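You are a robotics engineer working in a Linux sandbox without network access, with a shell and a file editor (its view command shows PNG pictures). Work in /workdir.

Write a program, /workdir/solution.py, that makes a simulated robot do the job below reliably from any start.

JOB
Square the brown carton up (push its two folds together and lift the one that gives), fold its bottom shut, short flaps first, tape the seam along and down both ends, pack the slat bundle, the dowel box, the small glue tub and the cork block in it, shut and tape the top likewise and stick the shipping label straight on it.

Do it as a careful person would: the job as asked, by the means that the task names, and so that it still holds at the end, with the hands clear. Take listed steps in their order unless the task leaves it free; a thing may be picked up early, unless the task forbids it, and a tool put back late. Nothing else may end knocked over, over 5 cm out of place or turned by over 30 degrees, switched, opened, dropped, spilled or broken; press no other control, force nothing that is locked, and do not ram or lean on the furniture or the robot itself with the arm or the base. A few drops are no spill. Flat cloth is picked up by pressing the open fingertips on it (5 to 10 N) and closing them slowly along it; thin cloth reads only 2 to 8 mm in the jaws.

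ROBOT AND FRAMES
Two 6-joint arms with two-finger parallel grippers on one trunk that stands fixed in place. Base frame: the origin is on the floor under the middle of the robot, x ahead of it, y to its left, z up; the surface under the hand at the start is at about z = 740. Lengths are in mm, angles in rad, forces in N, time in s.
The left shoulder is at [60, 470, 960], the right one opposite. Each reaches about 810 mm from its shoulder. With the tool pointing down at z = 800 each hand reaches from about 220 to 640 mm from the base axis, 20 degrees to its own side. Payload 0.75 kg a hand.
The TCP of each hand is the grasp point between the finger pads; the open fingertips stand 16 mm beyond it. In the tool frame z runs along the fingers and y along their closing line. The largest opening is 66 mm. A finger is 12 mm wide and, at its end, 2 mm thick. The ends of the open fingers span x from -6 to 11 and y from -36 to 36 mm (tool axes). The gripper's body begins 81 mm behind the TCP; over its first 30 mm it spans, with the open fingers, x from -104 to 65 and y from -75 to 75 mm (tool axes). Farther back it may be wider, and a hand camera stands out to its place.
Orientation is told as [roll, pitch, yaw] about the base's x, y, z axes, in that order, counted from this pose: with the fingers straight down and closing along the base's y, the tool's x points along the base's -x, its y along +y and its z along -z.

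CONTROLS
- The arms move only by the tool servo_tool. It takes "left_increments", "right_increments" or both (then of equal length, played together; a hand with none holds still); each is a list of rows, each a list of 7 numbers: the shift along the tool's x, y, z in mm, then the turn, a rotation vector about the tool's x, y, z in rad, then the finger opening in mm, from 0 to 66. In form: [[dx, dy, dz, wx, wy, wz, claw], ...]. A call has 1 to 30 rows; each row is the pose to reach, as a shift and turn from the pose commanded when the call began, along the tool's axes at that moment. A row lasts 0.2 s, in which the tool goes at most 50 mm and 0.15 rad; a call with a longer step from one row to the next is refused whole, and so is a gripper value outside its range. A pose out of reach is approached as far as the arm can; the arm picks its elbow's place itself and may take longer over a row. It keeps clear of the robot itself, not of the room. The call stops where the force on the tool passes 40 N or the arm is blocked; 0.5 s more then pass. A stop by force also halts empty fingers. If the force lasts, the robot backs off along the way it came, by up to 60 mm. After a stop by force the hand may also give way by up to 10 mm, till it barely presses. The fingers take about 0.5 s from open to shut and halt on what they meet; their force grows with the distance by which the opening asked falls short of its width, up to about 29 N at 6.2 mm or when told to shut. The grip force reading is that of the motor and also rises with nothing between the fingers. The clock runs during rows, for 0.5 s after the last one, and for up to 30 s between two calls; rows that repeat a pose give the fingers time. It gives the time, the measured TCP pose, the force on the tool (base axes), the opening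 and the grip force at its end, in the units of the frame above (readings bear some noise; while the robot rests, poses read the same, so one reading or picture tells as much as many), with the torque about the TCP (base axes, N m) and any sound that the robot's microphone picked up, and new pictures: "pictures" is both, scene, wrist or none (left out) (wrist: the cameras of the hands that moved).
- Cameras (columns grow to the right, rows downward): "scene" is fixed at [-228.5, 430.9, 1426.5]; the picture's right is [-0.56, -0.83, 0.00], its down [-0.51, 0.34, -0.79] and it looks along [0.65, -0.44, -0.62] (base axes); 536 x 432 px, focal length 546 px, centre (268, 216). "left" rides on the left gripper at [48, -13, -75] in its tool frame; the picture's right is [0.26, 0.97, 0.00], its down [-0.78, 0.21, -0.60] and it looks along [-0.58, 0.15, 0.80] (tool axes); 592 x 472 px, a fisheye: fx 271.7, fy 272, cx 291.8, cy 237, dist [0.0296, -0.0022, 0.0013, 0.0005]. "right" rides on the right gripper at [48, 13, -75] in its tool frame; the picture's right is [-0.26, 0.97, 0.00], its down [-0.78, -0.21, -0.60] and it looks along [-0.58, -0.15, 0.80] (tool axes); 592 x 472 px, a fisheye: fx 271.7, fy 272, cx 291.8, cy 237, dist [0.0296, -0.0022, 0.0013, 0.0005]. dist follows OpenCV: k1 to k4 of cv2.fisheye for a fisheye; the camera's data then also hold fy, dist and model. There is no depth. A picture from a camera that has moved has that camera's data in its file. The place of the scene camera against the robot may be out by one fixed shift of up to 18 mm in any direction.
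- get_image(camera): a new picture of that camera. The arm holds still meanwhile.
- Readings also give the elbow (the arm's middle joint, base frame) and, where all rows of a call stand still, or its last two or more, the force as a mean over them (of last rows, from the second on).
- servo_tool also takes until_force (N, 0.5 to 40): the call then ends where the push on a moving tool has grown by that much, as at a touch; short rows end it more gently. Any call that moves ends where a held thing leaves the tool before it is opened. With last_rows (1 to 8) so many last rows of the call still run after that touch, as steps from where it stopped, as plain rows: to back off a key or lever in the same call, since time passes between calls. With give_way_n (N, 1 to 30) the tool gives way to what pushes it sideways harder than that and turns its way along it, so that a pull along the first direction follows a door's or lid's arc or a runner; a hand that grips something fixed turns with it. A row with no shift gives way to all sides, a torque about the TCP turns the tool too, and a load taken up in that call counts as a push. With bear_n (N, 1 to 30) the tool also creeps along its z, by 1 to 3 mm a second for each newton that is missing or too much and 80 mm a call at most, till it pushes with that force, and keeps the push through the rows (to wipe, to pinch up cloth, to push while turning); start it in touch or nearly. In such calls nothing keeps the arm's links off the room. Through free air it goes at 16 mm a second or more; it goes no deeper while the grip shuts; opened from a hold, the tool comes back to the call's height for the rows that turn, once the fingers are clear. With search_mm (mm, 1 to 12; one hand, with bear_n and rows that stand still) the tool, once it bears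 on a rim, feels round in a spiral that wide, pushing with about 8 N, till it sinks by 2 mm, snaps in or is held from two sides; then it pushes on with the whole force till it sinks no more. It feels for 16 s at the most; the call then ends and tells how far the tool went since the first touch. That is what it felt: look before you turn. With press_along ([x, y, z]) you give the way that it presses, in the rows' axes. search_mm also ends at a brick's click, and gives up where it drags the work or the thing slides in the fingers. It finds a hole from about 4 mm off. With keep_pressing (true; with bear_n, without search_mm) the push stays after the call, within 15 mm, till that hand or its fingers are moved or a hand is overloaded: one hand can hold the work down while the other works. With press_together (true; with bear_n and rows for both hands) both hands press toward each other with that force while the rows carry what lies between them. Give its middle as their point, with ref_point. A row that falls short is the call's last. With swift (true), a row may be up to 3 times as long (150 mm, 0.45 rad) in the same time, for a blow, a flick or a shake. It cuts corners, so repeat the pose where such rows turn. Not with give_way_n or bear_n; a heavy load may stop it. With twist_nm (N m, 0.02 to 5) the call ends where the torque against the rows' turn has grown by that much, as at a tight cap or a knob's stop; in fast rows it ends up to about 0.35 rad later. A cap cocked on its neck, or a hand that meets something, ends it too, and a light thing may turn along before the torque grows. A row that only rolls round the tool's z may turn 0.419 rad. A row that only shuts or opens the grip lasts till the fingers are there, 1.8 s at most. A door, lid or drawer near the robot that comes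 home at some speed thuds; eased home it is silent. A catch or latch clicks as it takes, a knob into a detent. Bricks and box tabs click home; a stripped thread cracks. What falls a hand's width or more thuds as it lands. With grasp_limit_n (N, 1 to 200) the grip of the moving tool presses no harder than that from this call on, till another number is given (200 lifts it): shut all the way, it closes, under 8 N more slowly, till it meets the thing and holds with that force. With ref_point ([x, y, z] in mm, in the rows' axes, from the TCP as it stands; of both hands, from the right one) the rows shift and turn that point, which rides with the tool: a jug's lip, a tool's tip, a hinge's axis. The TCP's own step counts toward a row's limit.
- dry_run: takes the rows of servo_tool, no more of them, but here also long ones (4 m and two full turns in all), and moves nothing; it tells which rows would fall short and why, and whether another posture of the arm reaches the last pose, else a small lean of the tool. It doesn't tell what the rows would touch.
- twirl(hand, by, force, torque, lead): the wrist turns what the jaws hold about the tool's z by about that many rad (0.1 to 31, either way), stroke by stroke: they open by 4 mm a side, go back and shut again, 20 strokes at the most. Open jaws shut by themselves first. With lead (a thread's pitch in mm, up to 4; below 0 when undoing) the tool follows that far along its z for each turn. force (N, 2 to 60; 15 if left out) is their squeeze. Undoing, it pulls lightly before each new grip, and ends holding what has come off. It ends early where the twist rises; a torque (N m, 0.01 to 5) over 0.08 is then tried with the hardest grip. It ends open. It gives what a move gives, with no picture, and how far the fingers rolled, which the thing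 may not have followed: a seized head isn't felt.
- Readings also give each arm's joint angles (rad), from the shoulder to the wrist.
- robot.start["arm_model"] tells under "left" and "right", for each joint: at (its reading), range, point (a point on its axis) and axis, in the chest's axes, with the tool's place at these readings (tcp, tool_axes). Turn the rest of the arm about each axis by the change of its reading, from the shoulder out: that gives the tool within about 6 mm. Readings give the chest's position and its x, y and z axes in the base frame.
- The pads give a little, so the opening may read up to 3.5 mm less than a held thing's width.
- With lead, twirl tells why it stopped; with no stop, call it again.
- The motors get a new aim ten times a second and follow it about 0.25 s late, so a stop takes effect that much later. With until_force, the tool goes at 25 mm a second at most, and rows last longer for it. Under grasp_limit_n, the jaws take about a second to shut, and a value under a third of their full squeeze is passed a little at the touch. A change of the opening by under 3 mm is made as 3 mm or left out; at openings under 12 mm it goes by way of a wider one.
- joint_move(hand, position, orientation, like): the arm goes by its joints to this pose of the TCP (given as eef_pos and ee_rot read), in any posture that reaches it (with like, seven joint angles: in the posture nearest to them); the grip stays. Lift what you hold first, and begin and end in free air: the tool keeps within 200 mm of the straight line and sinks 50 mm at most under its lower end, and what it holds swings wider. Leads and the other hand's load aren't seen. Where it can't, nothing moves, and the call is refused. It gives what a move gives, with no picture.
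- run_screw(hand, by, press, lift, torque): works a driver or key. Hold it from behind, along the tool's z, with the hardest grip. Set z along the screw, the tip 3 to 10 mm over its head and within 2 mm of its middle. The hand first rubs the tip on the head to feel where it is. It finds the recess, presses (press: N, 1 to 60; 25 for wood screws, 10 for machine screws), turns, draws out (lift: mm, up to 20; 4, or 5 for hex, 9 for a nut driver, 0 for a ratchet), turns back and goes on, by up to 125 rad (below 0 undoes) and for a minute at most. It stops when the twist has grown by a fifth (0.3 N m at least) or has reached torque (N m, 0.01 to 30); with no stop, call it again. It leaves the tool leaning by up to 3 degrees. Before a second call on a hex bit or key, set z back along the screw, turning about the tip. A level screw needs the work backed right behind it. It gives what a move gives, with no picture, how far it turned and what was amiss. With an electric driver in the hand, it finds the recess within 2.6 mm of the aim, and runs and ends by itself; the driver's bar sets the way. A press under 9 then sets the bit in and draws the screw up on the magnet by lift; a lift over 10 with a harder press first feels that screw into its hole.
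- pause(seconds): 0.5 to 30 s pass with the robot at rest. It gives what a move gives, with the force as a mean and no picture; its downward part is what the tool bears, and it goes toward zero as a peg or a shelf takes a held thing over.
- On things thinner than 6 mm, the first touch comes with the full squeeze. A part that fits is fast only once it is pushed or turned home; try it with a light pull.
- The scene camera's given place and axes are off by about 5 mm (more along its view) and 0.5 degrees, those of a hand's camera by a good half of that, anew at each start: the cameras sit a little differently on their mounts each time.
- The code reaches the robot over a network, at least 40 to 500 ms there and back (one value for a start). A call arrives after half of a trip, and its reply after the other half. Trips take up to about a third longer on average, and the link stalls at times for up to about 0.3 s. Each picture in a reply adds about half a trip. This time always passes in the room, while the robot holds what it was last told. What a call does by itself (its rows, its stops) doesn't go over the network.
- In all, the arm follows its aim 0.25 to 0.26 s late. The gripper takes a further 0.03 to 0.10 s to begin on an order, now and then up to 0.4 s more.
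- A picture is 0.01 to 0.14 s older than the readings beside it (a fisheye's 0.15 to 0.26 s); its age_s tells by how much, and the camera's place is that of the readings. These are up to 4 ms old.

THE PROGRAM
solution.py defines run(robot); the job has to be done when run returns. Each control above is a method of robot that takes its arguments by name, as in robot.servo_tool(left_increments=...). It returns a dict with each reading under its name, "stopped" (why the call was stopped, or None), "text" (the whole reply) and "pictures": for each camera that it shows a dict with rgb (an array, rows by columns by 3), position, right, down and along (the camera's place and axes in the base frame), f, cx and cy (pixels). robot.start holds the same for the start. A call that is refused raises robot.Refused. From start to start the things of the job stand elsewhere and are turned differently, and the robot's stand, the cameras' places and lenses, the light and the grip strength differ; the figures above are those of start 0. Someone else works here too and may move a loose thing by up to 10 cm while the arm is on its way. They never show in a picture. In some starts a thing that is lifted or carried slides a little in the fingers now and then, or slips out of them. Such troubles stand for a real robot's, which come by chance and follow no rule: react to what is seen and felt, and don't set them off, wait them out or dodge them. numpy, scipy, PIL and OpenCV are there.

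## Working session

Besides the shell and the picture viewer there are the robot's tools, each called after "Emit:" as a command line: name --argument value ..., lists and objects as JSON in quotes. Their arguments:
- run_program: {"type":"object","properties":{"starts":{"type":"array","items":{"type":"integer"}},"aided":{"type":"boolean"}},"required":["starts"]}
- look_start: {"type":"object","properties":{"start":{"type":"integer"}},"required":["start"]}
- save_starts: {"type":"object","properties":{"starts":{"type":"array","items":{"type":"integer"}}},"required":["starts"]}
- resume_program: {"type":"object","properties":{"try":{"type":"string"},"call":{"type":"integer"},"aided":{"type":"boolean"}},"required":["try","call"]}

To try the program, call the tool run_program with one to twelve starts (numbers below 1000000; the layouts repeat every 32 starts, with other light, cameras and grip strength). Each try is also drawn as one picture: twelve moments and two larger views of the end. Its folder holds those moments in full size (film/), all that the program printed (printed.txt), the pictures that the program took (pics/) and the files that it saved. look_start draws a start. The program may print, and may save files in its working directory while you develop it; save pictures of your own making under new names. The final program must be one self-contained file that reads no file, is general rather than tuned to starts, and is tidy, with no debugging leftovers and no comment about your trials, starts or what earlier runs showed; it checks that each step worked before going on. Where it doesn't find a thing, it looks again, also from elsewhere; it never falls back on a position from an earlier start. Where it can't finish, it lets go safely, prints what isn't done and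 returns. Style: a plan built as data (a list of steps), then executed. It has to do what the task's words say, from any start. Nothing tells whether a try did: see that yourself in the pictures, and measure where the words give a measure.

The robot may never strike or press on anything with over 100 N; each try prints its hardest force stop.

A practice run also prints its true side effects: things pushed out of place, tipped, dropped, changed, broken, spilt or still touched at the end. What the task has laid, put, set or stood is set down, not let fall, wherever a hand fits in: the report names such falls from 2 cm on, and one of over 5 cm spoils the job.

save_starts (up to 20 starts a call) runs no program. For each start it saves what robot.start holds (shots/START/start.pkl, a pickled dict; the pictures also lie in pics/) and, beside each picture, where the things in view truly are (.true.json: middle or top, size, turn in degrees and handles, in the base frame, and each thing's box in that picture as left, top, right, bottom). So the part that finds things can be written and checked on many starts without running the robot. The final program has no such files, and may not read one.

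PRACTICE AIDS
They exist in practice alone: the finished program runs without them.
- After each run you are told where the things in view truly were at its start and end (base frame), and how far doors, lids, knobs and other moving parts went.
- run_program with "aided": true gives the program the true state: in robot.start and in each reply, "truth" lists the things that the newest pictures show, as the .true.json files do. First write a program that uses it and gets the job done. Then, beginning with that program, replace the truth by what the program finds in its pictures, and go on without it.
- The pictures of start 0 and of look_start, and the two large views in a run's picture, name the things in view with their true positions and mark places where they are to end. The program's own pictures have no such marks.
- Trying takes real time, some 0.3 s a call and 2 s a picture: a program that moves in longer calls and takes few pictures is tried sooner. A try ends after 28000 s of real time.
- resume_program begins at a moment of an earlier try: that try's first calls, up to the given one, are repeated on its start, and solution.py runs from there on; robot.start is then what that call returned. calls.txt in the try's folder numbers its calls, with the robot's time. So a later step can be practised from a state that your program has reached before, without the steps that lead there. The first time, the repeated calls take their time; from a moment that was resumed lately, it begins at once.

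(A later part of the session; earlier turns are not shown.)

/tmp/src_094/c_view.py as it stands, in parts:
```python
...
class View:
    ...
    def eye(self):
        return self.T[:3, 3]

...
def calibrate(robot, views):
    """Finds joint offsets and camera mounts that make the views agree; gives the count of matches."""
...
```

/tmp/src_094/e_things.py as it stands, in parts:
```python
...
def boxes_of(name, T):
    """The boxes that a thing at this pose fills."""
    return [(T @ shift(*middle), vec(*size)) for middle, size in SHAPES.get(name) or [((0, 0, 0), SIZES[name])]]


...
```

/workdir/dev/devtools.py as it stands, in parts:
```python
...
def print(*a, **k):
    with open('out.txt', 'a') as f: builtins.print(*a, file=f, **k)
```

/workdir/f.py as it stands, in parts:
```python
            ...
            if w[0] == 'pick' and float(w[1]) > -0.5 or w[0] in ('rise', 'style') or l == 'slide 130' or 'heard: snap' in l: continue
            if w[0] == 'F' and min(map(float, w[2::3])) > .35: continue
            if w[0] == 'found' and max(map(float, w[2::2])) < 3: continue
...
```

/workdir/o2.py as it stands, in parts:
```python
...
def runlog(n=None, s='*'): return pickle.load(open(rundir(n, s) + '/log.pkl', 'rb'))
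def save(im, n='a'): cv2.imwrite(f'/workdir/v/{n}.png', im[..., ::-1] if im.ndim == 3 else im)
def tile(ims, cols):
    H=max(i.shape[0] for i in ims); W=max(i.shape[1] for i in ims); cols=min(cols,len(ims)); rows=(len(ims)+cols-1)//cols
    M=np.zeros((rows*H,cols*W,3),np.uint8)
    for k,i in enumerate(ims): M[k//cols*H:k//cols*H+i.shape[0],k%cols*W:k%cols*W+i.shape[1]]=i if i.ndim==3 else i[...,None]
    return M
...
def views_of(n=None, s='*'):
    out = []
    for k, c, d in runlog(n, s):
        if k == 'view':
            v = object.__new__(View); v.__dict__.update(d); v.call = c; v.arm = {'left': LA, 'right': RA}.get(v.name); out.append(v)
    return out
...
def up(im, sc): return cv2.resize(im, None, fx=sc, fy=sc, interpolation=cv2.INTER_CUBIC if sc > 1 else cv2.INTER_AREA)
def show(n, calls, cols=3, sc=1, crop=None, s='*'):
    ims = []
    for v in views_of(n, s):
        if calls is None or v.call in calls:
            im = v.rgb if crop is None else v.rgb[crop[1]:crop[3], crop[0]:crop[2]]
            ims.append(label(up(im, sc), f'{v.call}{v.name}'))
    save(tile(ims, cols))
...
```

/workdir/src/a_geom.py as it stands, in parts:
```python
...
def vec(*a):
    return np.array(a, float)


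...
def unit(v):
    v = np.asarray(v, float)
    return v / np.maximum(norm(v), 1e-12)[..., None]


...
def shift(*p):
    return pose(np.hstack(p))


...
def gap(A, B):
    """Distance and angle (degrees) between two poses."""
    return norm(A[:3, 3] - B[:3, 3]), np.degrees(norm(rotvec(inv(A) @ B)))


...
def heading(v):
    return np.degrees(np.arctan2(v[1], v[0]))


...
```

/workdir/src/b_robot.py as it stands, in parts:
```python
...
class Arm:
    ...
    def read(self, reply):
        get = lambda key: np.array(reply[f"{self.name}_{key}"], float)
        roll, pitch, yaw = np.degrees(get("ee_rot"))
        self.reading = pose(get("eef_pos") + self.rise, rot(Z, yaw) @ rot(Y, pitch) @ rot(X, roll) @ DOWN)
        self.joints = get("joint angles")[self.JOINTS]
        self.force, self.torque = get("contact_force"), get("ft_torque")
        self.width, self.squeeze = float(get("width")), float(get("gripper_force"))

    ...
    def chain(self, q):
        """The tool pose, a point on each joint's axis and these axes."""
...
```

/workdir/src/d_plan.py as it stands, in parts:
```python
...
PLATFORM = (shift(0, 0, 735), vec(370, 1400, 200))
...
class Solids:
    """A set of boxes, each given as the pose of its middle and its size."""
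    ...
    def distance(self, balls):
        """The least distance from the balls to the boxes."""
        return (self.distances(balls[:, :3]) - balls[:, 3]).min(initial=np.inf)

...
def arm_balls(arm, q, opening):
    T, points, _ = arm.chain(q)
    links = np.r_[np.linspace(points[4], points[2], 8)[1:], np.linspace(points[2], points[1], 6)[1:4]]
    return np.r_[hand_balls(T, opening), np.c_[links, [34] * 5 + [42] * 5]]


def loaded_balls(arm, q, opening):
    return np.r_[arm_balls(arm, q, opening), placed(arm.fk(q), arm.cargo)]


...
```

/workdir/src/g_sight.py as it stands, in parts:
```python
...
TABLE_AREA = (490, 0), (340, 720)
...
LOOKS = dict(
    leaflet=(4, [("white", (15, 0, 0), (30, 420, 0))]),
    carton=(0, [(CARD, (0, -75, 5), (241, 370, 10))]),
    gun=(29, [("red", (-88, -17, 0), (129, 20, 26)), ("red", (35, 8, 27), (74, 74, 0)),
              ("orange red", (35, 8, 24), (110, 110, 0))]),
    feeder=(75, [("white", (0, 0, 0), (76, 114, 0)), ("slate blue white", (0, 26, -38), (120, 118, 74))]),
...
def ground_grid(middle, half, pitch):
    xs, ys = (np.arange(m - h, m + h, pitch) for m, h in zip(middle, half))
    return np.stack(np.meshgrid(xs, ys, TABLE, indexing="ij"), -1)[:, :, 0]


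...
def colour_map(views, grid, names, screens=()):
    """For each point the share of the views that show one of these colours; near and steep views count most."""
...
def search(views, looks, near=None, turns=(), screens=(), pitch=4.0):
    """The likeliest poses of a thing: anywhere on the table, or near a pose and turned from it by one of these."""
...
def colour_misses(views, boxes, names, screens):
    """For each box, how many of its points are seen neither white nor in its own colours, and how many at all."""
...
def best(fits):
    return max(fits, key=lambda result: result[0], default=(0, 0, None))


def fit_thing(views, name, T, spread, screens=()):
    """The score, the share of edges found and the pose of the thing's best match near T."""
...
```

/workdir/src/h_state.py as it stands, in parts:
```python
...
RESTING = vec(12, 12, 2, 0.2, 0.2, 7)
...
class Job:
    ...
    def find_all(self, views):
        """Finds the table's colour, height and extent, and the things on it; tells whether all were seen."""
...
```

```bash
cd /workdir && cat runs/096_start148/out.txt | cut -c1-400; grep -n "tape " runs/096_start157/out.txt; for s in 128 135 147 158 133 134 136 137; do grep -H "Trying\|ALL DONE\|NOT DONE\|CRASH\|  ! \|REFUSED" runs/096_start$s/out.txt | cut -c10-200; done
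```

```text
  F leaflet 0.46  F carton 0.64  F gun 0.73  F feeder 0.5  F slat 0.0  ! 68 left hand out of reach, approached as far as the arm can: row 21 (row 21: joint 6 at its end (1 is at the shoulder); short by 13.0 mm and 0.087 rad) right hand out of reach, approached as far as the arm can: row 21 (row 21: joint 6 at its end (1 is at the shoulder); short by 6.0 mm and 0.052 rad)
Trying to find the things: out of reach.
Trying to find the things: the right hand cannot reach [ 533. -217. 1004.].
Trying to let go: the right hand cannot reach [ 533. -217. 1004.].
NOT DONE find the things
106:  tape 31 39 70 1 74 74 71 70 61 81 83
110:  tape 50 50 73 27 80 77 73 65 50 95 94
114:  tape 42 40 14 9 64 69 69 65 59 69 71
115:Trying to shut and tape the bottom: the tape does not cover the whole seam.
129:  tape 50 48 69 27 75 72 71 67 59 85 81
133:  tape 53 52 78 26 78 75 75 64 52 87 95
137:  tape 42 43 13 11 64 66 71 66 63 71 73
188:  tape 49 47 71 71 74 73 72 70 62 87 81
189:CK 3.8 check_tape call 465 t=1051
start128/out.txt:  ! 243 heard: snap
start128/out.txt:  ! 590 heard: snap
start128/out.txt:ALL DONE 211
start135/out.txt:  ! 227 heard: snap, rip, rip, rip
start135/out.txt:  ! 261 heard: snap
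start135/out.txt:  ! 572 stopped in row 16 (left hand): the held thing left the tool
start135/out.txt:  ! 669 heard: snap
start135/out.txt:ALL DONE 188
start147/out.txt:  ! 175 stopped in row 2 (left hand): the held thing left the tool
start147/out.txt:  ! 275 heard: snap
start147/out.txt:  ! 527 stopped in row 2 (left hand): the held thing left the tool
start147/out.txt:  ! 622 heard: snap
start147/out.txt:ALL DONE 222
start158/out.txt:  ! 273 heard: snap
start158/out.txt:  ! 343 stopped in row 8 (left hand): the held thing left the tool
start158/out.txt:  ! 700 heard: snap
start158/out.txt:ALL DONE 260
start133/out.txt:  ! 275 heard: snap
start133/out.txt:  ! 324 heard: snap
start133/out.txt:  ! 598 stopped in row 5 (left hand): the held thing left the tool
start133/out.txt:  ! 709 heard: snap
start133/out.txt:ALL DONE 258
start134/out.txt:  ! 288 heard: snap
start134/out.txt:  ! 662 heard: snap
start134/out.txt:ALL DONE 197
start136/out.txt:Trying to square the carton up: the fold does not give.
start136/out.txt:  ! 232 stopped (left hand): the held thing left the tool
start136/out.txt:  ! 327 heard: snap
start136/out.txt:  ! 580 stopped in row 30 (left hand): the held thing left the tool
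start136/out.txt:  ! 684 heard: snap
start136/out.txt:ALL DONE 342
start137/out.txt:  ! 278 heard: snap
start137/out.txt:  ! 540 stopped in row 30 (left hand): the held thing left the tool
start137/out.txt:ALL DONE 270
```

View /workdir/runs/096_start138/film.png

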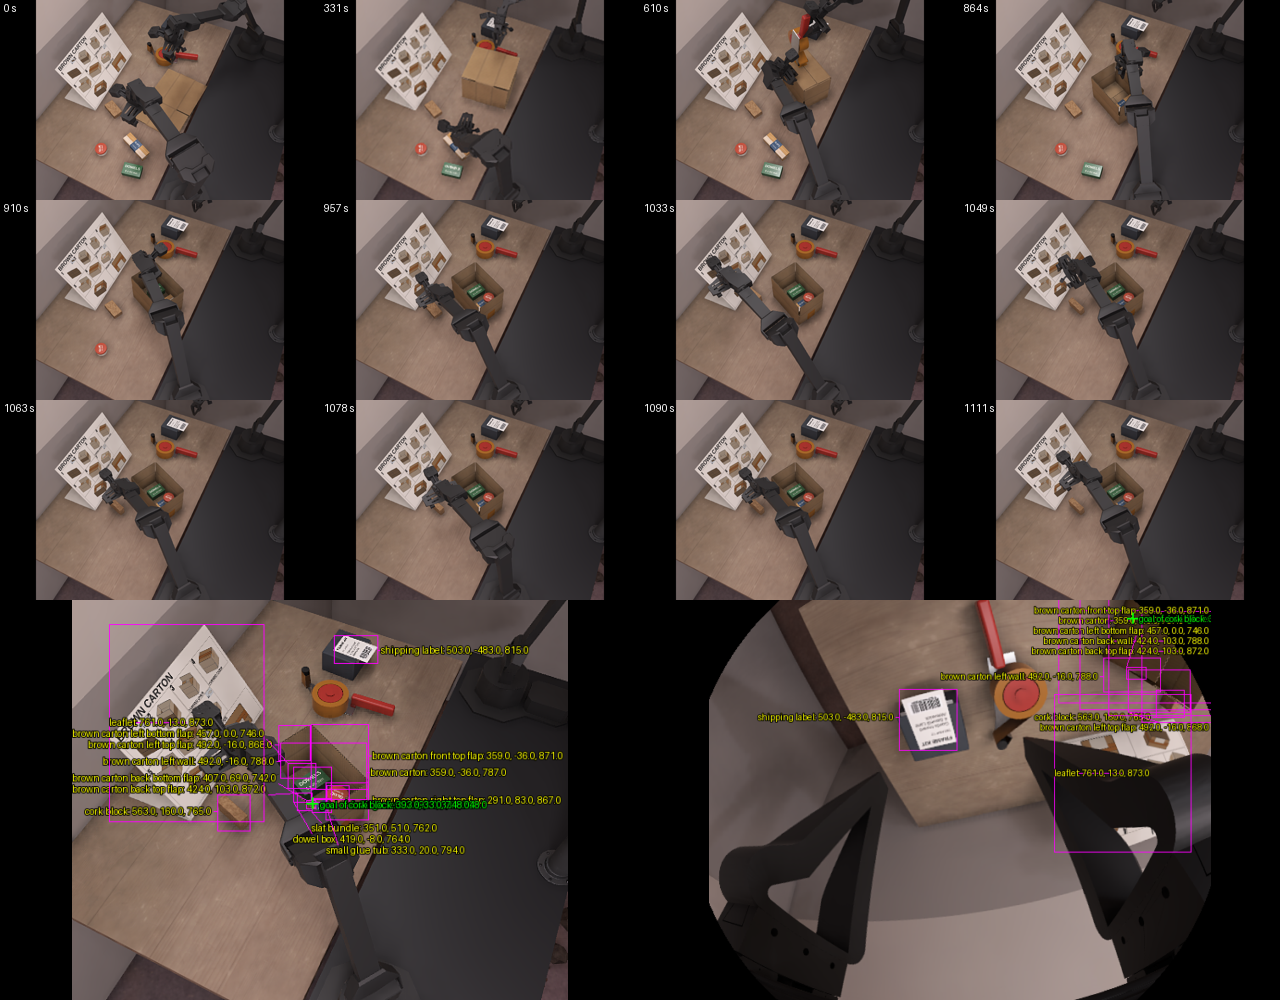

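```bash
cd /workdir && cat pl.py; ./py pl.py 96 138 432 446; ./py pl.py 96 139 466 477; ./py pl.py 96 157 476 495; grep -n "pick\|style" runs/096_start139/out.txt | tail -6
```

```text
"""pl.py RUN START FIRST LAST : logged ends of plays"""
from o2 import *
run, s, a, b = map(int, sys.argv[1:5])
I = lambda a: ' '.join(str(int(round(x))) for x in np.ravel(a))
for k, n, d in runlog(run, s):
    if k == 'play' and a <= n <= b:
        print(n, *[f"{h[0]}({len(v['rows'])}) {I(v['aim'][:3,3])} err {I((v['now']-v['aim'])[:3,3])} r {I(np.degrees(rotvec(v['now']@inv(v['aim']))))} F {I(v['force'])} w{v['width']:.1f} |" for h, v in d.items()])
432 l(2) 572 173 794 err -1 0 1 r 0 0 0 F -8 5 1 w65.8 |
435 l(5) 572 173 766 err -1 -1 0 r 0 1 0 F -5 3 3 w65.8 |
436 l(2) 572 173 766 err 1 -1 0 r 0 0 0 F 6 -3 -1 w65.8 |
437 l(2) 572 173 766 err 0 0 0 r 0 0 0 F 9 -5 -4 w65.8 |
438 l(7) 572 173 766 err -2 1 -1 r 0 0 0 F 2 -1 -1 w49.5 |
439 l(9) 572 173 841 err 0 1 0 r 0 0 0 F 0 -1 -4 w49.5 |
440 l(4) 617 172 902 err 0 1 1 r 0 0 0 F 2 -1 -3 w50.2 |
443 l(4) 617 171 906 err 0 1 0 r 0 0 0 F -2 1 -1 w66.0 |
445 l(1) 617 171 906 err 0 1 0 r 0 0 0 F -2 0 0 w66.0 | r(1) 375 -426 1022 err 0 0 0 r 0 0 0 F 0 0 1 w31.7 |
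446 l(3) 617 171 906 err 0 1 0 r 0 0 0 F -2 1 -1 w66.0 |
467 l(6) 679 197 794 err -1 -1 0 r 0 0 0 F 1 0 2 w65.9 |
468 l(2) 679 197 794 err 0 0 0 r 0 0 0 F -13 4 2 w65.9 |
471 l(5) 679 197 766 err 1 0 7 r 0 0 0 F -18 6 9 w65.9 |
472 l(2) 679 197 766 err 1 0 7 r -1 0 0 F -16 7 15 w65.9 |
473 l(2) 679 197 766 err 2 0 7 r 0 0 0 F -7 5 18 w65.9 |
474 l(2) 679 197 766 err 2 0 7 r 0 -1 1 F -6 5 23 w65.9 |
476 r(11) 389 -176 859 err -4 -1 -1 r -1 0 0 F 1 -1 2 w31.7 |
477 r(2) 389 -176 859 err 1 1 -1 r 0 0 0 F -2 -1 5 w31.7 |
481 l(16) 477 14 835 err 0 -2 -2 r 0 0 0 F 5 12 0 w0.0 | r(16) 397 -162 833 err -1 1 -1 r 0 -1 0 F -8 -12 6 w31.7 |
484 l(65) 446 131 820 err -4 -3 -2 r 0 0 -1 F 1 12 3 w0.0 | r(65) 361 -42 820 err 5 -3 1 r 1 0 -1 F -7 -16 8 w32.2 |
485 l(13) 453 146 845 err 0 0 -1 r 0 0 0 F 0 0 -5 w0.0 | r(13) 354 -56 845 err 0 -1 -2 r 0 0 0 F 1 3 -6 w31.7 |
486 l(6) 475 190 880 err 0 0 -1 r 0 0 0 F -2 1 -4 w0.0 |
489 l(1) 474 190 879 err 1 0 0 r 0 0 0 F 4 -1 0 w0.0 | r(1) 348 -69 844 err 1 1 8 r 1 -1 0 F 0 1 -4 w31.7 |
490 l(6) 492 227 907 err 0 1 -2 r 0 0 0 F 0 0 -4 w0.0 |
491 l(8) 492 227 987 err 0 1 -2 r 0 0 0 F -2 -1 -4 w0.0 |
492 r(3) 348 -69 844 err 2 0 10 r 1 -1 0 F 1 1 -4 w31.7 |
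495 l(1) 493 228 987 err 0 0 0 r 0 0 0 F -2 0 0 w0.0 | r(1) 339 -89 858 err 1 0 8 r 1 -1 0 F 0 2 -4 w31.7 |
173:  style 24 26
176:  pick 0.5 l34
183:  pick 20.0 l0
184:  pick 20.0 r0
192:  style 24 26
195:  pick 2.4 l34
```

```bash
cd /workdir && cat > /tmp/q.py <<'E'
from o2 import *
P = Solids([PLATFORM])
for s in (157, 128, 135, 158, 133, 134, 136, 137, 147):
    rows = []
    for k, n, d in runlog(96, s):
        if k == 'play':
            for h, v in d.items():
                a = LA if h == 'left' else RA
                ds = [(P.distance(arm_balls(a, q, 0)), n, h[0], np.round(a.chain(q)[1][4]).tolist(), q.round(2).tolist()) for q in (*v['rows'][::3], v['rows'][-1], v['q'])]
                rows.append(min(ds))
    rows.sort(); print(s, *[(round(r[0], 1), *r[1:]) for r in rows[:3 if s == 157 else 1]], sep='\n   ')
    # settles that did not progress
    last = {}
    for k, n, d in runlog(96, s):
        if k == 'play':
            for h, v in d.items():
                m = max(gap(v['now'], v['aim']) / vec(1, .7)); p = last.get(h)
                if p and len(v['rows']) == 2 and abs(v['rows'] - v['q0']).max() < 1e-9 and 4 < p[0] < m + 1: print('    stuck', n, h, round(p[0], 1), round(m, 1), v['force'].round())
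                last[h] = (m,)
print(LA.hand, LA.fore, LA.upper, LA.limits)
E
./py /tmp/q.py
cat > /tmp/q2.py <<'E'
from o2 import *
show(96, None, 6, .4, s=148)
E
rm -f v/a.png; ./py /tmp/q2.py
```

```text
157
   (np.float64(-0.2), 499, 'r', [226.0, -297.0, 868.0], [0.81, 0.63, 2.46, 2.88, 1.46, 1.58])
   (np.float64(0.6), 500, 'r', [220.0, -308.0, 869.0], [0.79, 0.62, 2.51, 2.86, 1.5, 1.57])
   (np.float64(4.5), 495, 'r', [244.0, -264.0, 866.0], [0.84, 0.65, 2.33, 2.91, 1.36, 1.6])
    stuck 134 left 4.2 3.2 [ 2. -3.  3.]
    stuck 233 left 4.0 4.4 [10. -9. -0.]
128
   (np.float64(4.8), 111, 'l', [104.0, -61.0, 935.0], [1.49, 0.93, 1.18, -1.62, 1.08, 0.59])
135
   (np.float64(4.2), 316, 'r', [238.0, -285.0, 876.0], [0.8, 0.6, 2.41, -0.32, -1.33, -1.53])
    stuck 86 right 4.6 4.1 [-8. -5.  2.]
    stuck 287 right 6.3 6.6 [16.  6.  5.]
    stuck 347 left 5.0 4.7 [ 10. -16.   2.]
    stuck 451 left 4.1 5.2 [ 2. -2.  2.]
158
   (np.float64(2.7), 144, 'l', [99.0, 92.0, 937.0], [1.47, 0.56, 1.98, -1.84, 1.12, 1.05])
    stuck 360 left 4.5 4.9 [ 4. -1.  0.]
    stuck 442 left 4.7 4.1 [ 7. -0. -1.]
    stuck 517 left 4.3 6.6 [ 10. -10.   0.]
    stuck 519 left 5.0 4.6 [ 4. -4.  1.]
133
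   (np.float64(4.7), 181, 'l', [128.0, 175.0, 930.0], [1.34, 0.44, 2.29, -2.07, 1.15, 1.28])
    stuck 122 right 4.1 3.3 [-8. -9.  1.]
    stuck 684 right 6.6 7.3 [ 1.  2. -1.]
134
   (np.float64(-8.4), 740, 'r', [170.0, -324.0, 914.0], [0.93, 0.4, 2.71, -0.09, -1.26, 1.57])
    stuck 91 right 6.1 5.8 [-8. -4. -3.]
    stuck 92 right 5.8 5.1 [11.  6. -8.]
    stuck 463 left 4.0 3.3 [1. 0. 2.]
    stuck 634 left 4.2 3.4 [-0.  1. -3.]
    stuck 640 right 5.5 5.5 [ 0.  0. -1.]
136
   (np.float64(8.0), 681, 'r', [-0.0, 92.0, 948.0], [1.68, 1.03, 0.94, -1.3, 1.45, 0.67])
    stuck 67 right 6.2 5.9 [1. 1. 2.]
    stuck 87 right 7.0 7.0 [0. 0. 2.]
    stuck 117 right 4.7 4.4 [1. 1. 3.]
    stuck 707 right 4.7 4.7 [6. 2. 2.]
137
   (np.float64(1.9), 720, 'r', [182.0, -333.0, 916.0], [0.85, 0.39, 2.7, -0.19, -1.25, 1.58])
    stuck 389 left 5.0 4.0 [-11.  10.  -3.]
147
   (np.float64(-0.1), 140, 'l', [84.0, -66.0, 932.0], [1.53, 0.95, 1.15, -1.69, 0.99, -2.48])
199.75132039613655 300.025348929053 305.79249500273875 [[-3.05  3.05]
 [-1.82  1.22]
 [ 0.03  3.11]
 [-3.05  3.05]
 [-1.83  2.2 ]
 [-3.05  3.05]]
```

View /workdir/v/a.png

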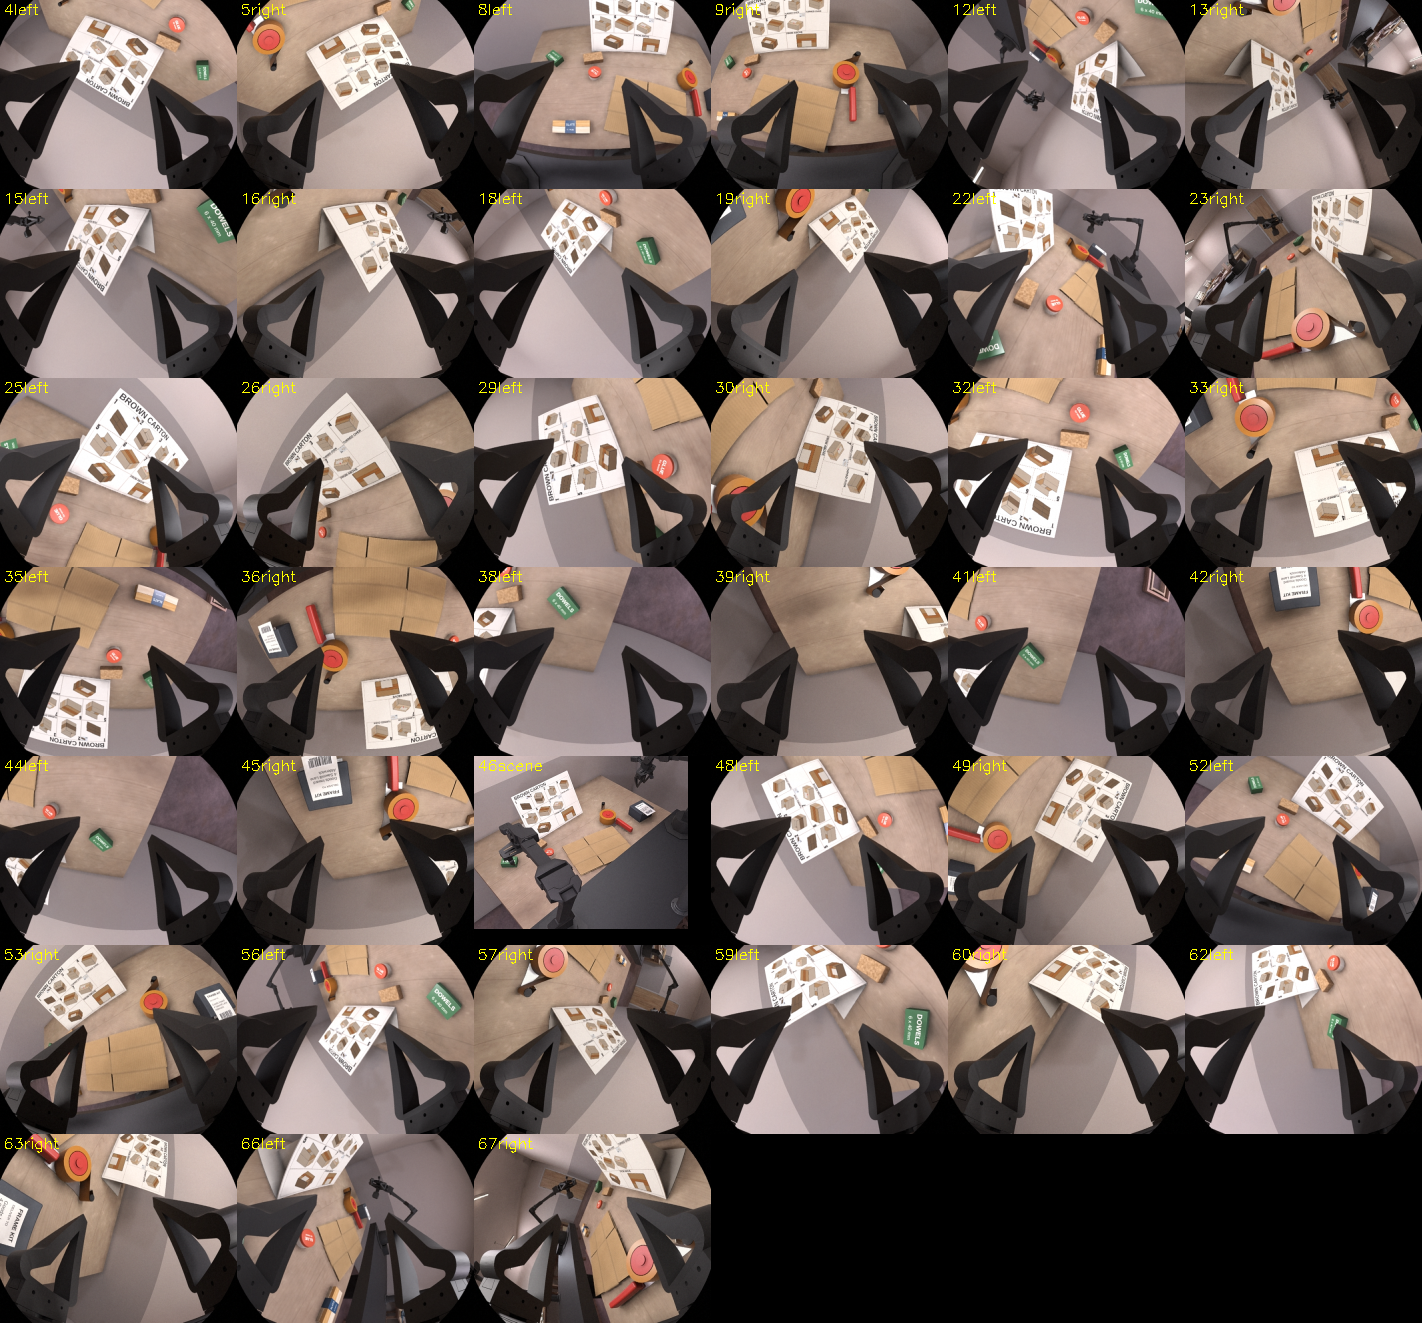

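```bash
cd /workdir && cat > /tmp/q3.py <<'E'
from o2 import *
import o2; o2.report_all = lambda *a: None
V = [v for v in views_of(96, 148) if v.step == 'survey'][:27]
job = object.__new__(Job); job.tints = {}; job.things = {}
r = job.robot = object.__new__(Robot); r.left, r.right = LA, RA; r.arms = (LA, RA); r.level = lambda z: None
for a in r.arms: a.q = a.joints.copy(); a.offset = np.zeros(6)
r.scene_pose = V[-1].T
for v in V: v.robot_balls = np.concatenate([loaded_balls(a, v.hands[a.name][1], v.hands[a.name][2]) for a in r.arms])
calibrate(r, V); job.find_all(V); print(job.tints.values())
for T in search(V, LOOKS['slat']):
    s, sh, F = fit_thing(V, 'slat', T, RESTING + 6 * np.eye(6)[2]); print(T[:3, 3], heading(T[:, 0]), s, sh, F[:3, 3], heading(F[:, 0]))
    model = [(F @ shift(*middle), vec(*size)) for _, middle, size in LOOKS['slat'][1]]
    print(colour_misses([v for v in V if unit(v.eye - T[:3, 3])[2] > .55], model, [o for o, _, _ in LOOKS['slat'][1]], ()))
PAL = np.uint8([(60,60,60),(100,120,140),(0,0,255),(0,160,0),(120,255,200),(200,180,160),(220,170,90),(255,120,0),(255,0,0),(255,255,255)])
ims = []
for v in V:
    if v.call in (8, 22, 35): ims += [v.rgb, PAL[v.colours]]
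save(tile([up(i, .7) for i in ims], 2))
E
rm -f v/a.png; ./py /tmp/q3.py
```

```text
  F leaflet 0.46  F carton 0.64  F gun 0.73  F feeder 0.5  F slat 0.0dict_values([array([15.87, 10.34], dtype=float32), array([16.79, 13.87], dtype=float32), array([16.75, 10.52], dtype=float32)])
[278. 288. 755.] -82.5 201.77623490636915 0.6153081489858454 [273.11 286.87 754.02] -88.33627508046474
[[ 3.  9.]
 [31. 33.]]
[ 406. -488.  755.] -97.5 -168.46969242655268 0.1534294227346567 [ 405.78 -486.41  762.65] -96.48729047068724
[[11. 14.]
 [53. 54.]]
[ 362. -436.  755.] -180.0 -225.52740664861912 0.10168867091466456 [ 358.45 -436.85  763.31] 176.5023841541192
[[ 4.  3.]
 [46. 47.]]
```

View /workdir/v/a.png

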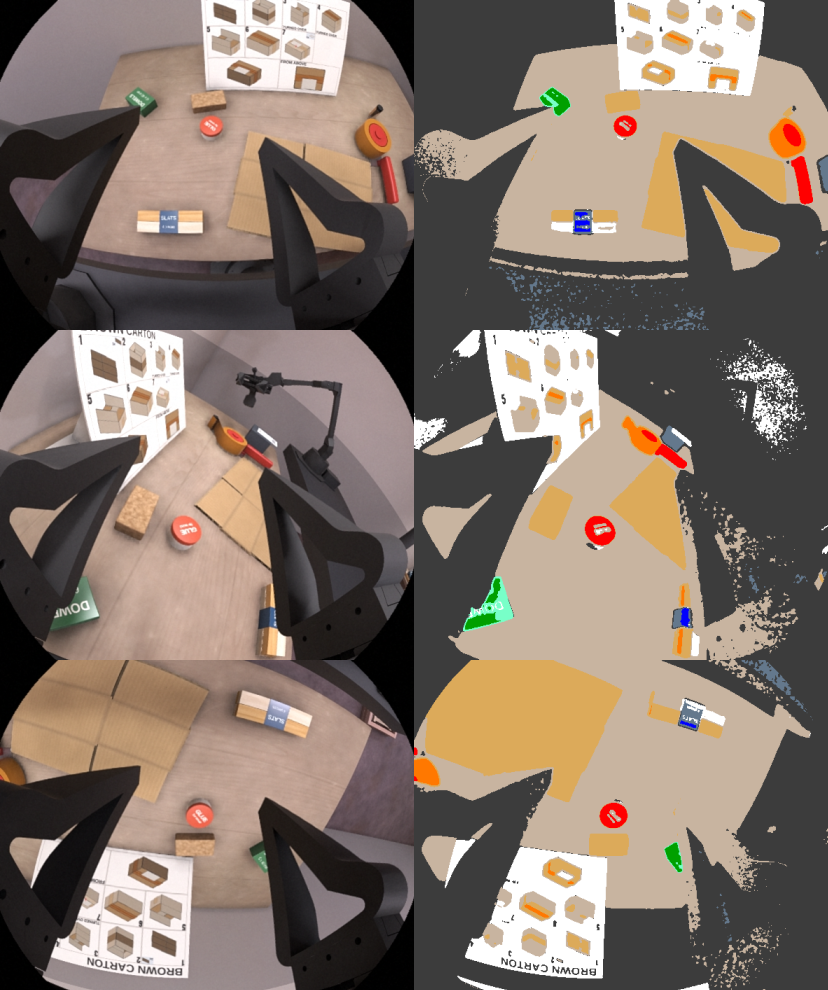

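```bash
cd /workdir && cat > /tmp/q4.py <<'E'
exec(open('/tmp/q3.py').read().split("for T in search")[0])
found = {}
for name in ('gun', 'feeder'): found[name] = best(fit_thing(V, name, T, RESTING + 6 * np.eye(6)[2]) for T in search(V, LOOKS[name]))[2]
screens = [b for n, T in found.items() for b in boxes_of(n, T)]
for T in search(V, LOOKS['slat'], screens=screens):
    s, sh, F = fit_thing(V, 'slat', T, RESTING + 6 * np.eye(6)[2], screens); print(T[:3, 3], heading(T[:, 0]), s, sh, F[:3, 3], heading(F[:, 0]))
grid = ground_grid(*TABLE_AREA, 4)
ims = [np.uint8(255 * colour_map(V, grid + 30 * Z, n, sc)) for sc in ((), screens) for n, _, _ in LOOKS['slat'][1]]
save(tile([up(i, 1.6) for i in ims], 2))
E
rm -f v/a.png; ./py /tmp/q4.py
```

```text
  F leaflet 0.46  F carton 0.64  F gun 0.73  F feeder 0.5  F slat 0.0dict_values([array([15.87, 10.34], dtype=float32), array([16.79, 13.87], dtype=float32), array([16.75, 10.52], dtype=float32)])
[278. 288. 755.] -82.5 201.77623490636915 0.6153081489858454 [273.11 286.87 754.02] -88.33627508046474
[582. 232. 755.] -82.5 220.83502272281544 0.0 [582.72 232.47 752.24] -81.46269473522376
[270.  92. 755.] -105.00000000000001 -189.02158307746575 0.0 [271.33  92.15 737.61] -104.98782024629413
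```

View /workdir/v/a.png

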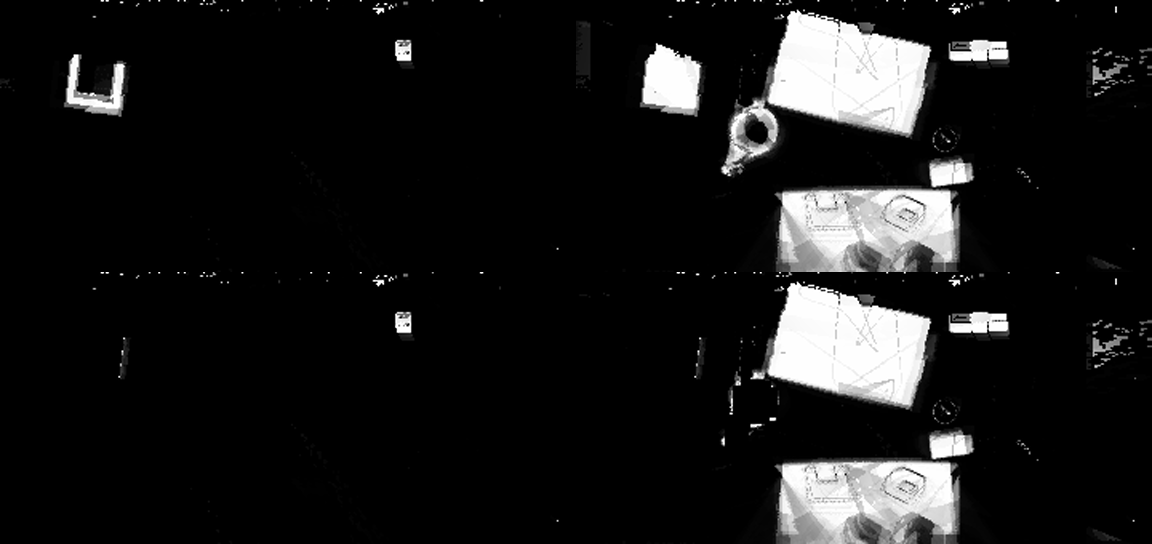

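```bash
cd /workdir && cat > /tmp/sl.py <<'E'
import glob, re
tot = 0
for d in sorted(glob.glob('runs/08[3-9]*') + glob.glob('runs/09*')):
    try: L = open(d + '/out.txt').read().split('\n')
    except Exception: continue
    held = None; n = 0
    for i, l in enumerate(L):
        w = l.split()
        if w[:1] == ['grip']: held = w[1]; n += 1; since = i
        if w[:1] == ['down']: held = None
        if 'held thing left' in l and l.startswith('  !') and held and (held != 'gun' or 'right hand' in l):
            nxt = [x.strip()[:70] for x in L[i + 1:i + 12] if x.strip().startswith(('L#', 'Trying', 'down', 'P '))][:2]
            print(d[5:], held, l.split()[1], 'lines since grip', i - since, nxt); held = None
    tot += n
print(tot)
E
python3 /tmp/sl.py
```

```text
089_start33 gun 59 lines since grip 1 ['L#64 gun 139 0.80 480 -215 770 y16 e 1 0 1 y1', 'L#70 gun 138 0.79 480 -215 770 y16 e 1 0 1 y1']
089_start36 gun 264 lines since grip 45 ['Trying to shut and tape the bottom: stopped in row 9 (right hand): the', 'L#289 gun 95 0.68 477 -321 769 y12']
091_start41 tub 436 lines since grip 1 ['L#441 tub 44 0.82 622 311 756 y-82 e 1 0 -1 y0', 'L#444 tub 43 0.80 622 310 756 y-82 e 1 0 -1 y0']
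091_start47 gun 57 lines since grip 1 ['L#62 gun 138 0.79 459 -296 768 y10 e 1 1 -1 y1', 'L#65 gun 142 0.80 459 -296 768 y10 e 1 1 -1 y1']
093_start49 gun 220 lines since grip 1 ['L#225 gun 68 0.73 652 -312 769 y45 e 1 1 0 y1', 'L#232 gun 97 0.78 652 -311 770 y45 e 1 1 1 y1']
093_start55 gun 238 lines since grip 1 ['L#243 gun 49 0.70 484 -276 770 y-1 e -1 1 1 y1', 'L#246 gun 70 0.78 484 -276 769 y-1 e -1 0 0 y1']
093_start59 gun 59 lines since grip 1 ['L#64 gun 98 0.68 467 -201 769 y17 e -1 3 0 y1', 'L#67 gun 134 0.77 468 -201 769 y17 e 0 3 0 y0']
094_start67 gun 59 lines since grip 1 ['L#64 gun 61 0.78 458 -233 769 y3 e 1 0 0 y1', 'L#68 gun 73 0.79 458 -232 769 y3 e 1 0 0 y1']
094_start83 tub 64 lines since grip 1 ['L#69 tub 27 0.75 544 40 757 y-54 e 0 0 0 y0', 'L#74 tub 23 0.72 544 39 756 y-54 e 0 0 -1 y0']
094_start85 gun 211 lines since grip 1 ['L#217 gun 148 0.82 561 -366 767 y26 e 1 1 -2 y1', 'L#224 gun 149 0.82 561 -366 767 y26 e 0 1 -2 y1']
094_start85 gun 811 lines since grip 1 ['L#816 gun 130 0.81 558 -382 768 y25 e 1 1 -1 y1', 'L#819 gun 147 0.82 558 -382 767 y25 e 0 0 -2 y0']
094_start87 slat 354 lines since grip 1 ['L#359 slat 67 0.65 429 427 754 y-129 e -1 -1 -1 y1', 'L#362 slat 66 0.65 429 428 754 y-130 e -1 -1 -1 y1']
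095_start116 gun 89 lines since grip 1 ['L#94 gun 146 0.81 434 -281 769 y-1 e 0 -1 0 y1', 'L#97 gun 143 0.80 434 -281 769 y-1 e 0 0 0 y1']
095_start116 gun 287 lines since grip 1 ['L#293 gun 93 0.78 580 -371 769 y47 e -1 0 0 y0', 'L#296 gun 94 0.79 580 -371 770 y47 e -1 0 1 y0']
095_start96 dowel 428 lines since grip 1 ['L#433 dowel 35 0.81 340 238 756 y-151 e 0 -1 -1 y0', 'L#436 dowel 34 0.81 340 238 756 y-151 e -1 -1 -1 y0']
095_start99 slat 328 lines since grip 1 ['L#333 slat 37 0.64 361 324 754 y-131 e 0 0 -1 y0', 'L#338 slat 39 0.66 361 324 754 y-131 e 0 0 -1 y0']
095_start99 gun 559 lines since grip 1 ['L#565 gun 120 0.73 629 -321 767 y56 e 0 0 -2 y1', 'L#572 gun 128 0.75 628 -321 767 y56 e 0 1 -2 y1']
096_start138 cork 441 lines since grip 2 ['Trying to pack the cork block: stopped in row 1 (left hand): the held ', 'L#465 feeder 39 0.66 492 -488 815 y-91 e -1 -2 0 y2']
096_start158 slat 343 lines since grip 1 ['L#348 slat 56 0.61 502 405 756 y-158 e 0 -1 1 y-0', 'L#351 slat 60 0.63 502 404 756 y-158 e 1 -2 1 y-0']
470
```

```bash
cd /workdir && sed -i "s/if w\[0\] == 'F' and min/if w[0] == 'F' and 'edge' in l and min/" f.py; sed -n '1,60p' runs/096_start136/out.txt | grep -v "pick" | cut -c1-150; for s in 157 135 133; do echo == $s; grep "  s \|G#\|tape" runs/096_start$s/out.txt | head -42 | sed 's/  s //; s/  */ /g; s/rip, /r/g; s/rip/r/g' | tr '\n' ';' | cut -c1-2200; echo; done
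```

```text
  F leaflet 0.45  F carton 0.61  F gun 0.72  F feeder 0.51  F slat 0.62  F dowel 0.7  F tub 0.76  F cork 0.6 edge 296.0
  rise 1.1
  found gun 1.4 feeder 1.6 slat 0.7 dowel 0.8 tub 0.8 cork 0.5
CK 0.0 survey call 46 t=76
CK 1.1 make_room call 47 t=108
  slide 130
  C#53 97 0.43 469 -35 748 y-113 c3 [-1 0 -1 0] e2.8
  touch 11.3 2.0
  C#61 101 0.44 470 -35 748 y-114 c3 [0 0 -1 0] e2.6
  C#72 111 0.45 470 -35 748 y-114 c3 [-1 1 -1 -1] e2.6
  touch 9.2 1.8
  C#81 92 0.44 470 -35 749 y-114 c3 [0 0 -1 0] e2.5
  C#91 117 0.46 470 -35 749 y-114 c3 [-1 1 -1 -1] e2.9
  touch 8.6 2.0
  C#97 97 0.44 470 -35 748 y-114 c3 [0 0 -1 0] e2.1
  C#104 116 0.46 469 -35 748 y-113 c3 [-1 1 -1 -1] e2.6
  touch 6.5 2.1
  C#114 116 0.46 469 -35 749 y-114 c3 [-1 0 0 0] e2.7
  C#122 116 0.46 470 -35 748 y-114 c3 [-1 1 -1 -1] e2.6
  touch 5.3 2.2
  C#129 108 0.46 469 -35 749 y-113 c3 [-1 0 -1 0] e3.0
Trying to square the carton up: the fold does not give.
  C#145 2296 0.57 470 -36 750 y-114 c2 [0 0 1 1] e3.8
  L#148 feeder 20 0.57 545 -508 816 y-69 e 0 -5 1 y0
  L#148 cork 61 0.65 528 233 756 y-66 e -2 -1 2 y-0
  L#148 tub 33 0.68 352 331 757 y-165 e -3 -4 0 y0
  L#148 slat 49 0.58 482 354 754 y-39 e -4 -3 -1 y0
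  L#148 dowel 42 0.68 374 484 758 y-22 e -6 -3 1 y-0
  L#148 gun 139 0.76 509 -311 771 y3 e 2 -1 2 y3
CK 2.-1 start_afresh call 148 t=359
  slide 130
  C#155 113 0.45 469 -35 749 y-113 c3 [0 1 0 0] e3.2
  touch 4.8 1.8
  contact 0.3 19.6
  C#169 102 0.47 471 -28 761 y-114 c12 [0 0 -1 0] e2.8
  R 95 -15 15 -14; 0 1 2; 461 -72 829 y-117 c90 [0 0 0 0]
  C#180 235 0.56 439 -100 822 y-113 c84 [0 0 0 1] TRUE 441 -99 819 y-113 c84 [0 0 0 0] 0 0 0 0 a1
CK 2.1 square_up call 180 t=476
  L#183 slat 61 0.65 483 354 755 y-38 e -3 -3 0 y1
  L#183 dowel 46 0.79 374 484 757 y-22 e -6 -4 0 y-0
  L#183 tub 14 0.59 350 332 757 y-165 e -6 -3 0 y0
  L#183 cork 24 0.56 499 170 753 y-68 e -2 -1 -1 y-1
CK 2.2 keep_room call 183 t=476
  C#190 294 0.59 438 -100 822 y-113 c84 [1 0 -1 2] TRUE 441 -99 819 y-113 c84 [0 0 0 0] 0 0 0 0 a0
  C#196 202 0.57 398 -68 900 y-32 c81 [-1 -1 -3 1] e3.9
  C#203 193 0.56 403 -71 864 y-33 c81 [-2 0 -3 0] e3.0
CK 2.3 stand_up call 203 t=527
  C#211 350 0.59 403 -70 865 y-33 c81 [-1 -1 -3 0] e3.6
  C#217 259 0.63 405 -66 865 y-36 c87 [0 98 -1 58] TRUE 406 -66 861 y-36 c88 [-2 96 -2 56] 2 0 1 0 a0
CK 3.2 fold_short_flaps call 217 t=564
== 157
 G#62 dowel 47 0.72 d 0 1 2 r [-0.5 0.1 -0.5] w51.1 true -1 0 2;138 -8 -9 | 0 -1 -1 21.6 ; G#205 gun 75 0.97 d -1 1 -6 r [-0.6 9.8 1. ] w21.6 true 0 1 -2;138 -8 -9 | 0 -1 -1 21.6 ;126 40 -9 -10 0 | -15 6 1 21.8 rr;138 40 -9 | 0 1 1 21.6 ;134 72 0 | 0 0 -3 21.6 ;94 71 8 | 0 0 0 21.6 ; G#215 gun 81 1.00 d 0 2 -6 r [-0. 9.7 1.4] w21.6 true 0 1 -2;94 71 8 | 1 0 -1 21.6 ;28 59 10 0 -14 | 6 0 -4 21.6 rsnap, r;28 71 10 | 1 0 1 21.6 ;94 71 8 | -1 0 1 21.6 ; G#224 gun 77 0.93 d 0 2 -6 r [-0.4 9.8 1.9] w21.6 true 0 3 -2;94 71 8 | -1 0 1 21.6 ;28 59 10 0 -18 | 7 -2 -3 21.6 snap, rsnap, r;28 71 10 | 0 0 0 21.6 ;28 71 10 | -1 0 1 21.6 ; G#244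 gun 77 1.00 d 0 2 -6 r [-0.2 9.8 1.7] w21.6 true 0 2 -2;28 71 10 | 0 0 2 21.6 ;-106 59 12 0 -14 | 3 -2 2 21.6 rrrr r;-106 71 12 | -1 1 1 21.6 ;-134 68 45 | -1 0 2 21.6 ;-138 42 67 | -1 1 2 21.6 ; G#255 gun 72 0.95 d -1 1 -5 r [-0. 10.1 1.2] w21.6 true 0 1 0;-138 42 67 | 0 -1 -1 21.6 ;-126 0 67 8 0 | 9 3 -1 21.6 rr;-138 0 67 | 1 0 -1 21.6 ;-126 2 67 8 | 10 3 -2 21.6 ;-126 2 46 8 | 12 2 -2 21.8 ;-126 2 40 10 | 12 2 0 21.8 snap;CK 3.6 tape_seam call 265 t=614; G#269 gun 67 1.00 d 0 0 -8 r [-0.7 10.2 -0.2] w21.8 true -1 -2 -7; tape 31 39 70 1 74 74 71 70 61 81 83; tape 50 50 73 27 80 77 73 65 50 95 94; tape 42 40 14 9 64 69 69 65 59 69 71;Trying to shut and tape the bottom: the tape does not cover the whole seam.; tape 50 48 69 27 75 72 71 67 59 85 81; tape 53 52 78 26 78 75 75 64 52 87 95; tape 42 43 13 11 64 66 71 66 63 71 73;138 -8 -9 | 1 0 2 21.6 ; G#388 gun 63 1.00 d -1 1 -3 r [-0.4 1.6 0.8] w21.6 true -1 1 1;

== 135
 G#65 gun 59 1.00 d 1 1 -3 r [0.3 0.8 0.6] w21.7 true 0 1 -1;138 -8 -9 | 1 -1 0 21.7 ; G#204 gun 54 1.00 d 6 2 -1 r [0. 0.5 1.3] w21.7 true 4 -1 0;138 -8 -9 | 0 0 2 21.7 ;126 40 -9 -10 0 | -15 7 2 22.0 rr;138 40 -9 | -1 1 0 21.7 ;134 72 0 | 0 1 2 21.7 ;94 71 8 | 1 0 -1 21.7 ; G#214 gun 53 0.77 d 7 3 -2 r [0. 0.6 2.3] w21.7 true 4 0 -1;94 71 8 | 0 0 -1 21.7 ;28 59 10 0 -14 | 6 -1 -3 21.7 rr;28 71 10 | 0 0 2 21.7 r;94 71 8 | 0 -1 3 21.7 ; G#224 gun 55 0.90 d 6 3 -1 r [-0.3 0.7 2.4] w21.7 true 4 0 -1;94 71 8 | 0 -1 1 21.7 ;28 59 10 0 -18 | 7 -1 -1 21.7 snap, rrr;28 71 10 | -1 0 1 21.7 ;28 71 10 | -1 0 3 21.7 ; G#242 gun 61 0.94 d 7 3 -3 r [-0.2 -0.1 2.4] w21.7 true 5 0 -1;28 71 10 | -2 0 0 21.7 ;-106 59 12 0 -14 | 3 -2 -1 21.7 rrrr r;-106 71 12 | 0 0 0 21.7 ;-134 68 45 | -2 -2 1 21.7 ;-138 42 67 | -2 -1 1 21.7 ; G#254 gun 52 0.93 d 7 2 -2 r [-0.5 0.4 1.7] w21.7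 true 5 -1 -1;-138 42 67 | -2 -1 -1 21.7 ;-126 0 67 8 0 | 8 5 3 21.7 rr;-138 0 67 | 0 -1 -1 21.7 ;-126 2 67 8 | 9 2 -1 21.7 ;-126 2 46 8 | 14 2 -2 22.0 ;-126 2 40 10 | 13 1 -1 22.0 snap;CK 3.6 tape_seam call 264 t=661; G#272 gun 50 1.00 d 9 0 -2 r [-0.8 2.5 0. ] w21.7 true 9 0 -1; tape 22 24 74 78 75 77 78 70 74 76 83;CK 3.8 check_tape call 292 t=720; G#354 slat 22 0.56 d 0 -1 1 r [2.4 0.3 0.6] w47.1 true -1 1 1; G#390 dowel 39 0.62 d 1 1 1 r [-0.4 -0.6 -0.8] w50.8 true 0 1 2; G#429 tub 32 0.73 d -2 1 2 r [ 0.6 0.6 -0. ] w53.6 true -2 2 4; G#466 cork 24 0.66 d 10 3 -6 r [2.1 5.4 2.3] w51.1 true 0 1 3; G#498 cork 59 0.73 d -1 0 0 r [-0.6 -1.3 0.7] w49.3 true -2 1 2;138 -8 -9 | 0 1 0 21.7 ; G#622 gun 59 1.00 d 2 2 -2 r [0.3 2. 1.5] w21.7 true -1 0 0;

== 133
 G#70 slat 50 0.58 d -1 -1 1 r [-2.8 0.1 -0.3] w45.4 true -2 0 3; G#106 gun 70 1.00 d -1 1 -8 r [ 0.1 11.3 1. ] w21.6 true -1 1 -6;138 -8 -9 | 0 0 2 21.6 ; G#271 gun 86 0.87 d -1 1 -5 r [-0.2 10.3 0.8] w21.6 true 0 -1 -3;138 -8 -9 | 0 -1 2 21.6 ;126 40 -9 -10 0 | -17 7 2 22.7 r;138 40 -9 | -1 -1 0 21.6 ;138 -8 -9 | 1 0 0 21.6 snap; G#280 gun 83 0.93 d 2 2 -5 r [ 0.8 10.1 1.5] w21.6 true 3 0 -4;138 -8 -9 | 2 0 1 21.6 ;126 40 -9 -12 0 | -21 9 2 23.0 rr;138 40 -9 | 1 -2 2 21.6 ;134 72 0 | 0 0 0 21.6 ;94 71 8 | -1 1 1 21.6 ; G#290 gun 65 0.43 d 5 1 -9 r [-1. 9.6 1.2] w21.6 true 4 -1 -5;94 71 8 | -1 1 -1 21.6 ;28 59 10 0 -14 | 5 0 -2 21.6 rrr;28 71 10 | 0 1 -2 21.6 ;28 71 10 | 1 1 0 21.6 ; G#307 gun 85 0.89 d 4 2 -8 r [ 0.5 10.2 1.4] w21.6 true 5 -1 -5;28 71 10 | 0 0 1 21.6 ;-106 59 12 0 -14 | 5 -3 2 21.6 rrr r;-106 71 12 | 0 0 0 21.6 ;-134 68 45 | -1 0 2 21.6 ;-138 42 67 | 0 -1 1 21.6 ; G#319 gun 66 1.00 d 5 2 -8 r [ 0.5 10.4 1.2] w21.6 true 4 -3 -5;-138 42 67 | 0 -1 1 21.6 ;-126 0 67 8 0 | 10 3 1 21.9 rr;-138 0 67 | 0 0 1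 21.9 ;-126 2 67 8 | 11 4 2 22.1 ;-126 2 46 8 | 15 4 1 22.4 snap;CK 3.6 tape_seam call 327 t=676; G#334 gun 68 1.00 d 6 1 -8 r [-0.1 10.5 0.7] w21.6 true 6 0 -6; tape 38 42 77 79 78 77 79 78 78 86 91;CK 3.8 check_tape call 352 t=717; G#409 slat 59 0.63 d 2 0 2 r [-1.1 0.9 -0.4] w45.4 true 1 0 1; G#444 dowel 35 0.60 d 0 1 -2 r [0. 4.3 1.2] w50.8 true -1 -1 3; G#489 tub 13 0.53 d -2 0 -4 r [-1.5 7.6 0.1] w53.7 true -1 0 0; G#527 cork 31 0.60 d 2 0 -1 r [ 3.4 -1.8 3. ] w51.0 true 0 -2 0;138 -8 -9 | 2 -1 0 21.6 ; G#660 gun 83 0.87 d -1 1 -7 r [ 0.2 11.1 0.8] w21.6 true -1 0 -6;138 -8 -9 | 1 -1 0 21.6 ;
```

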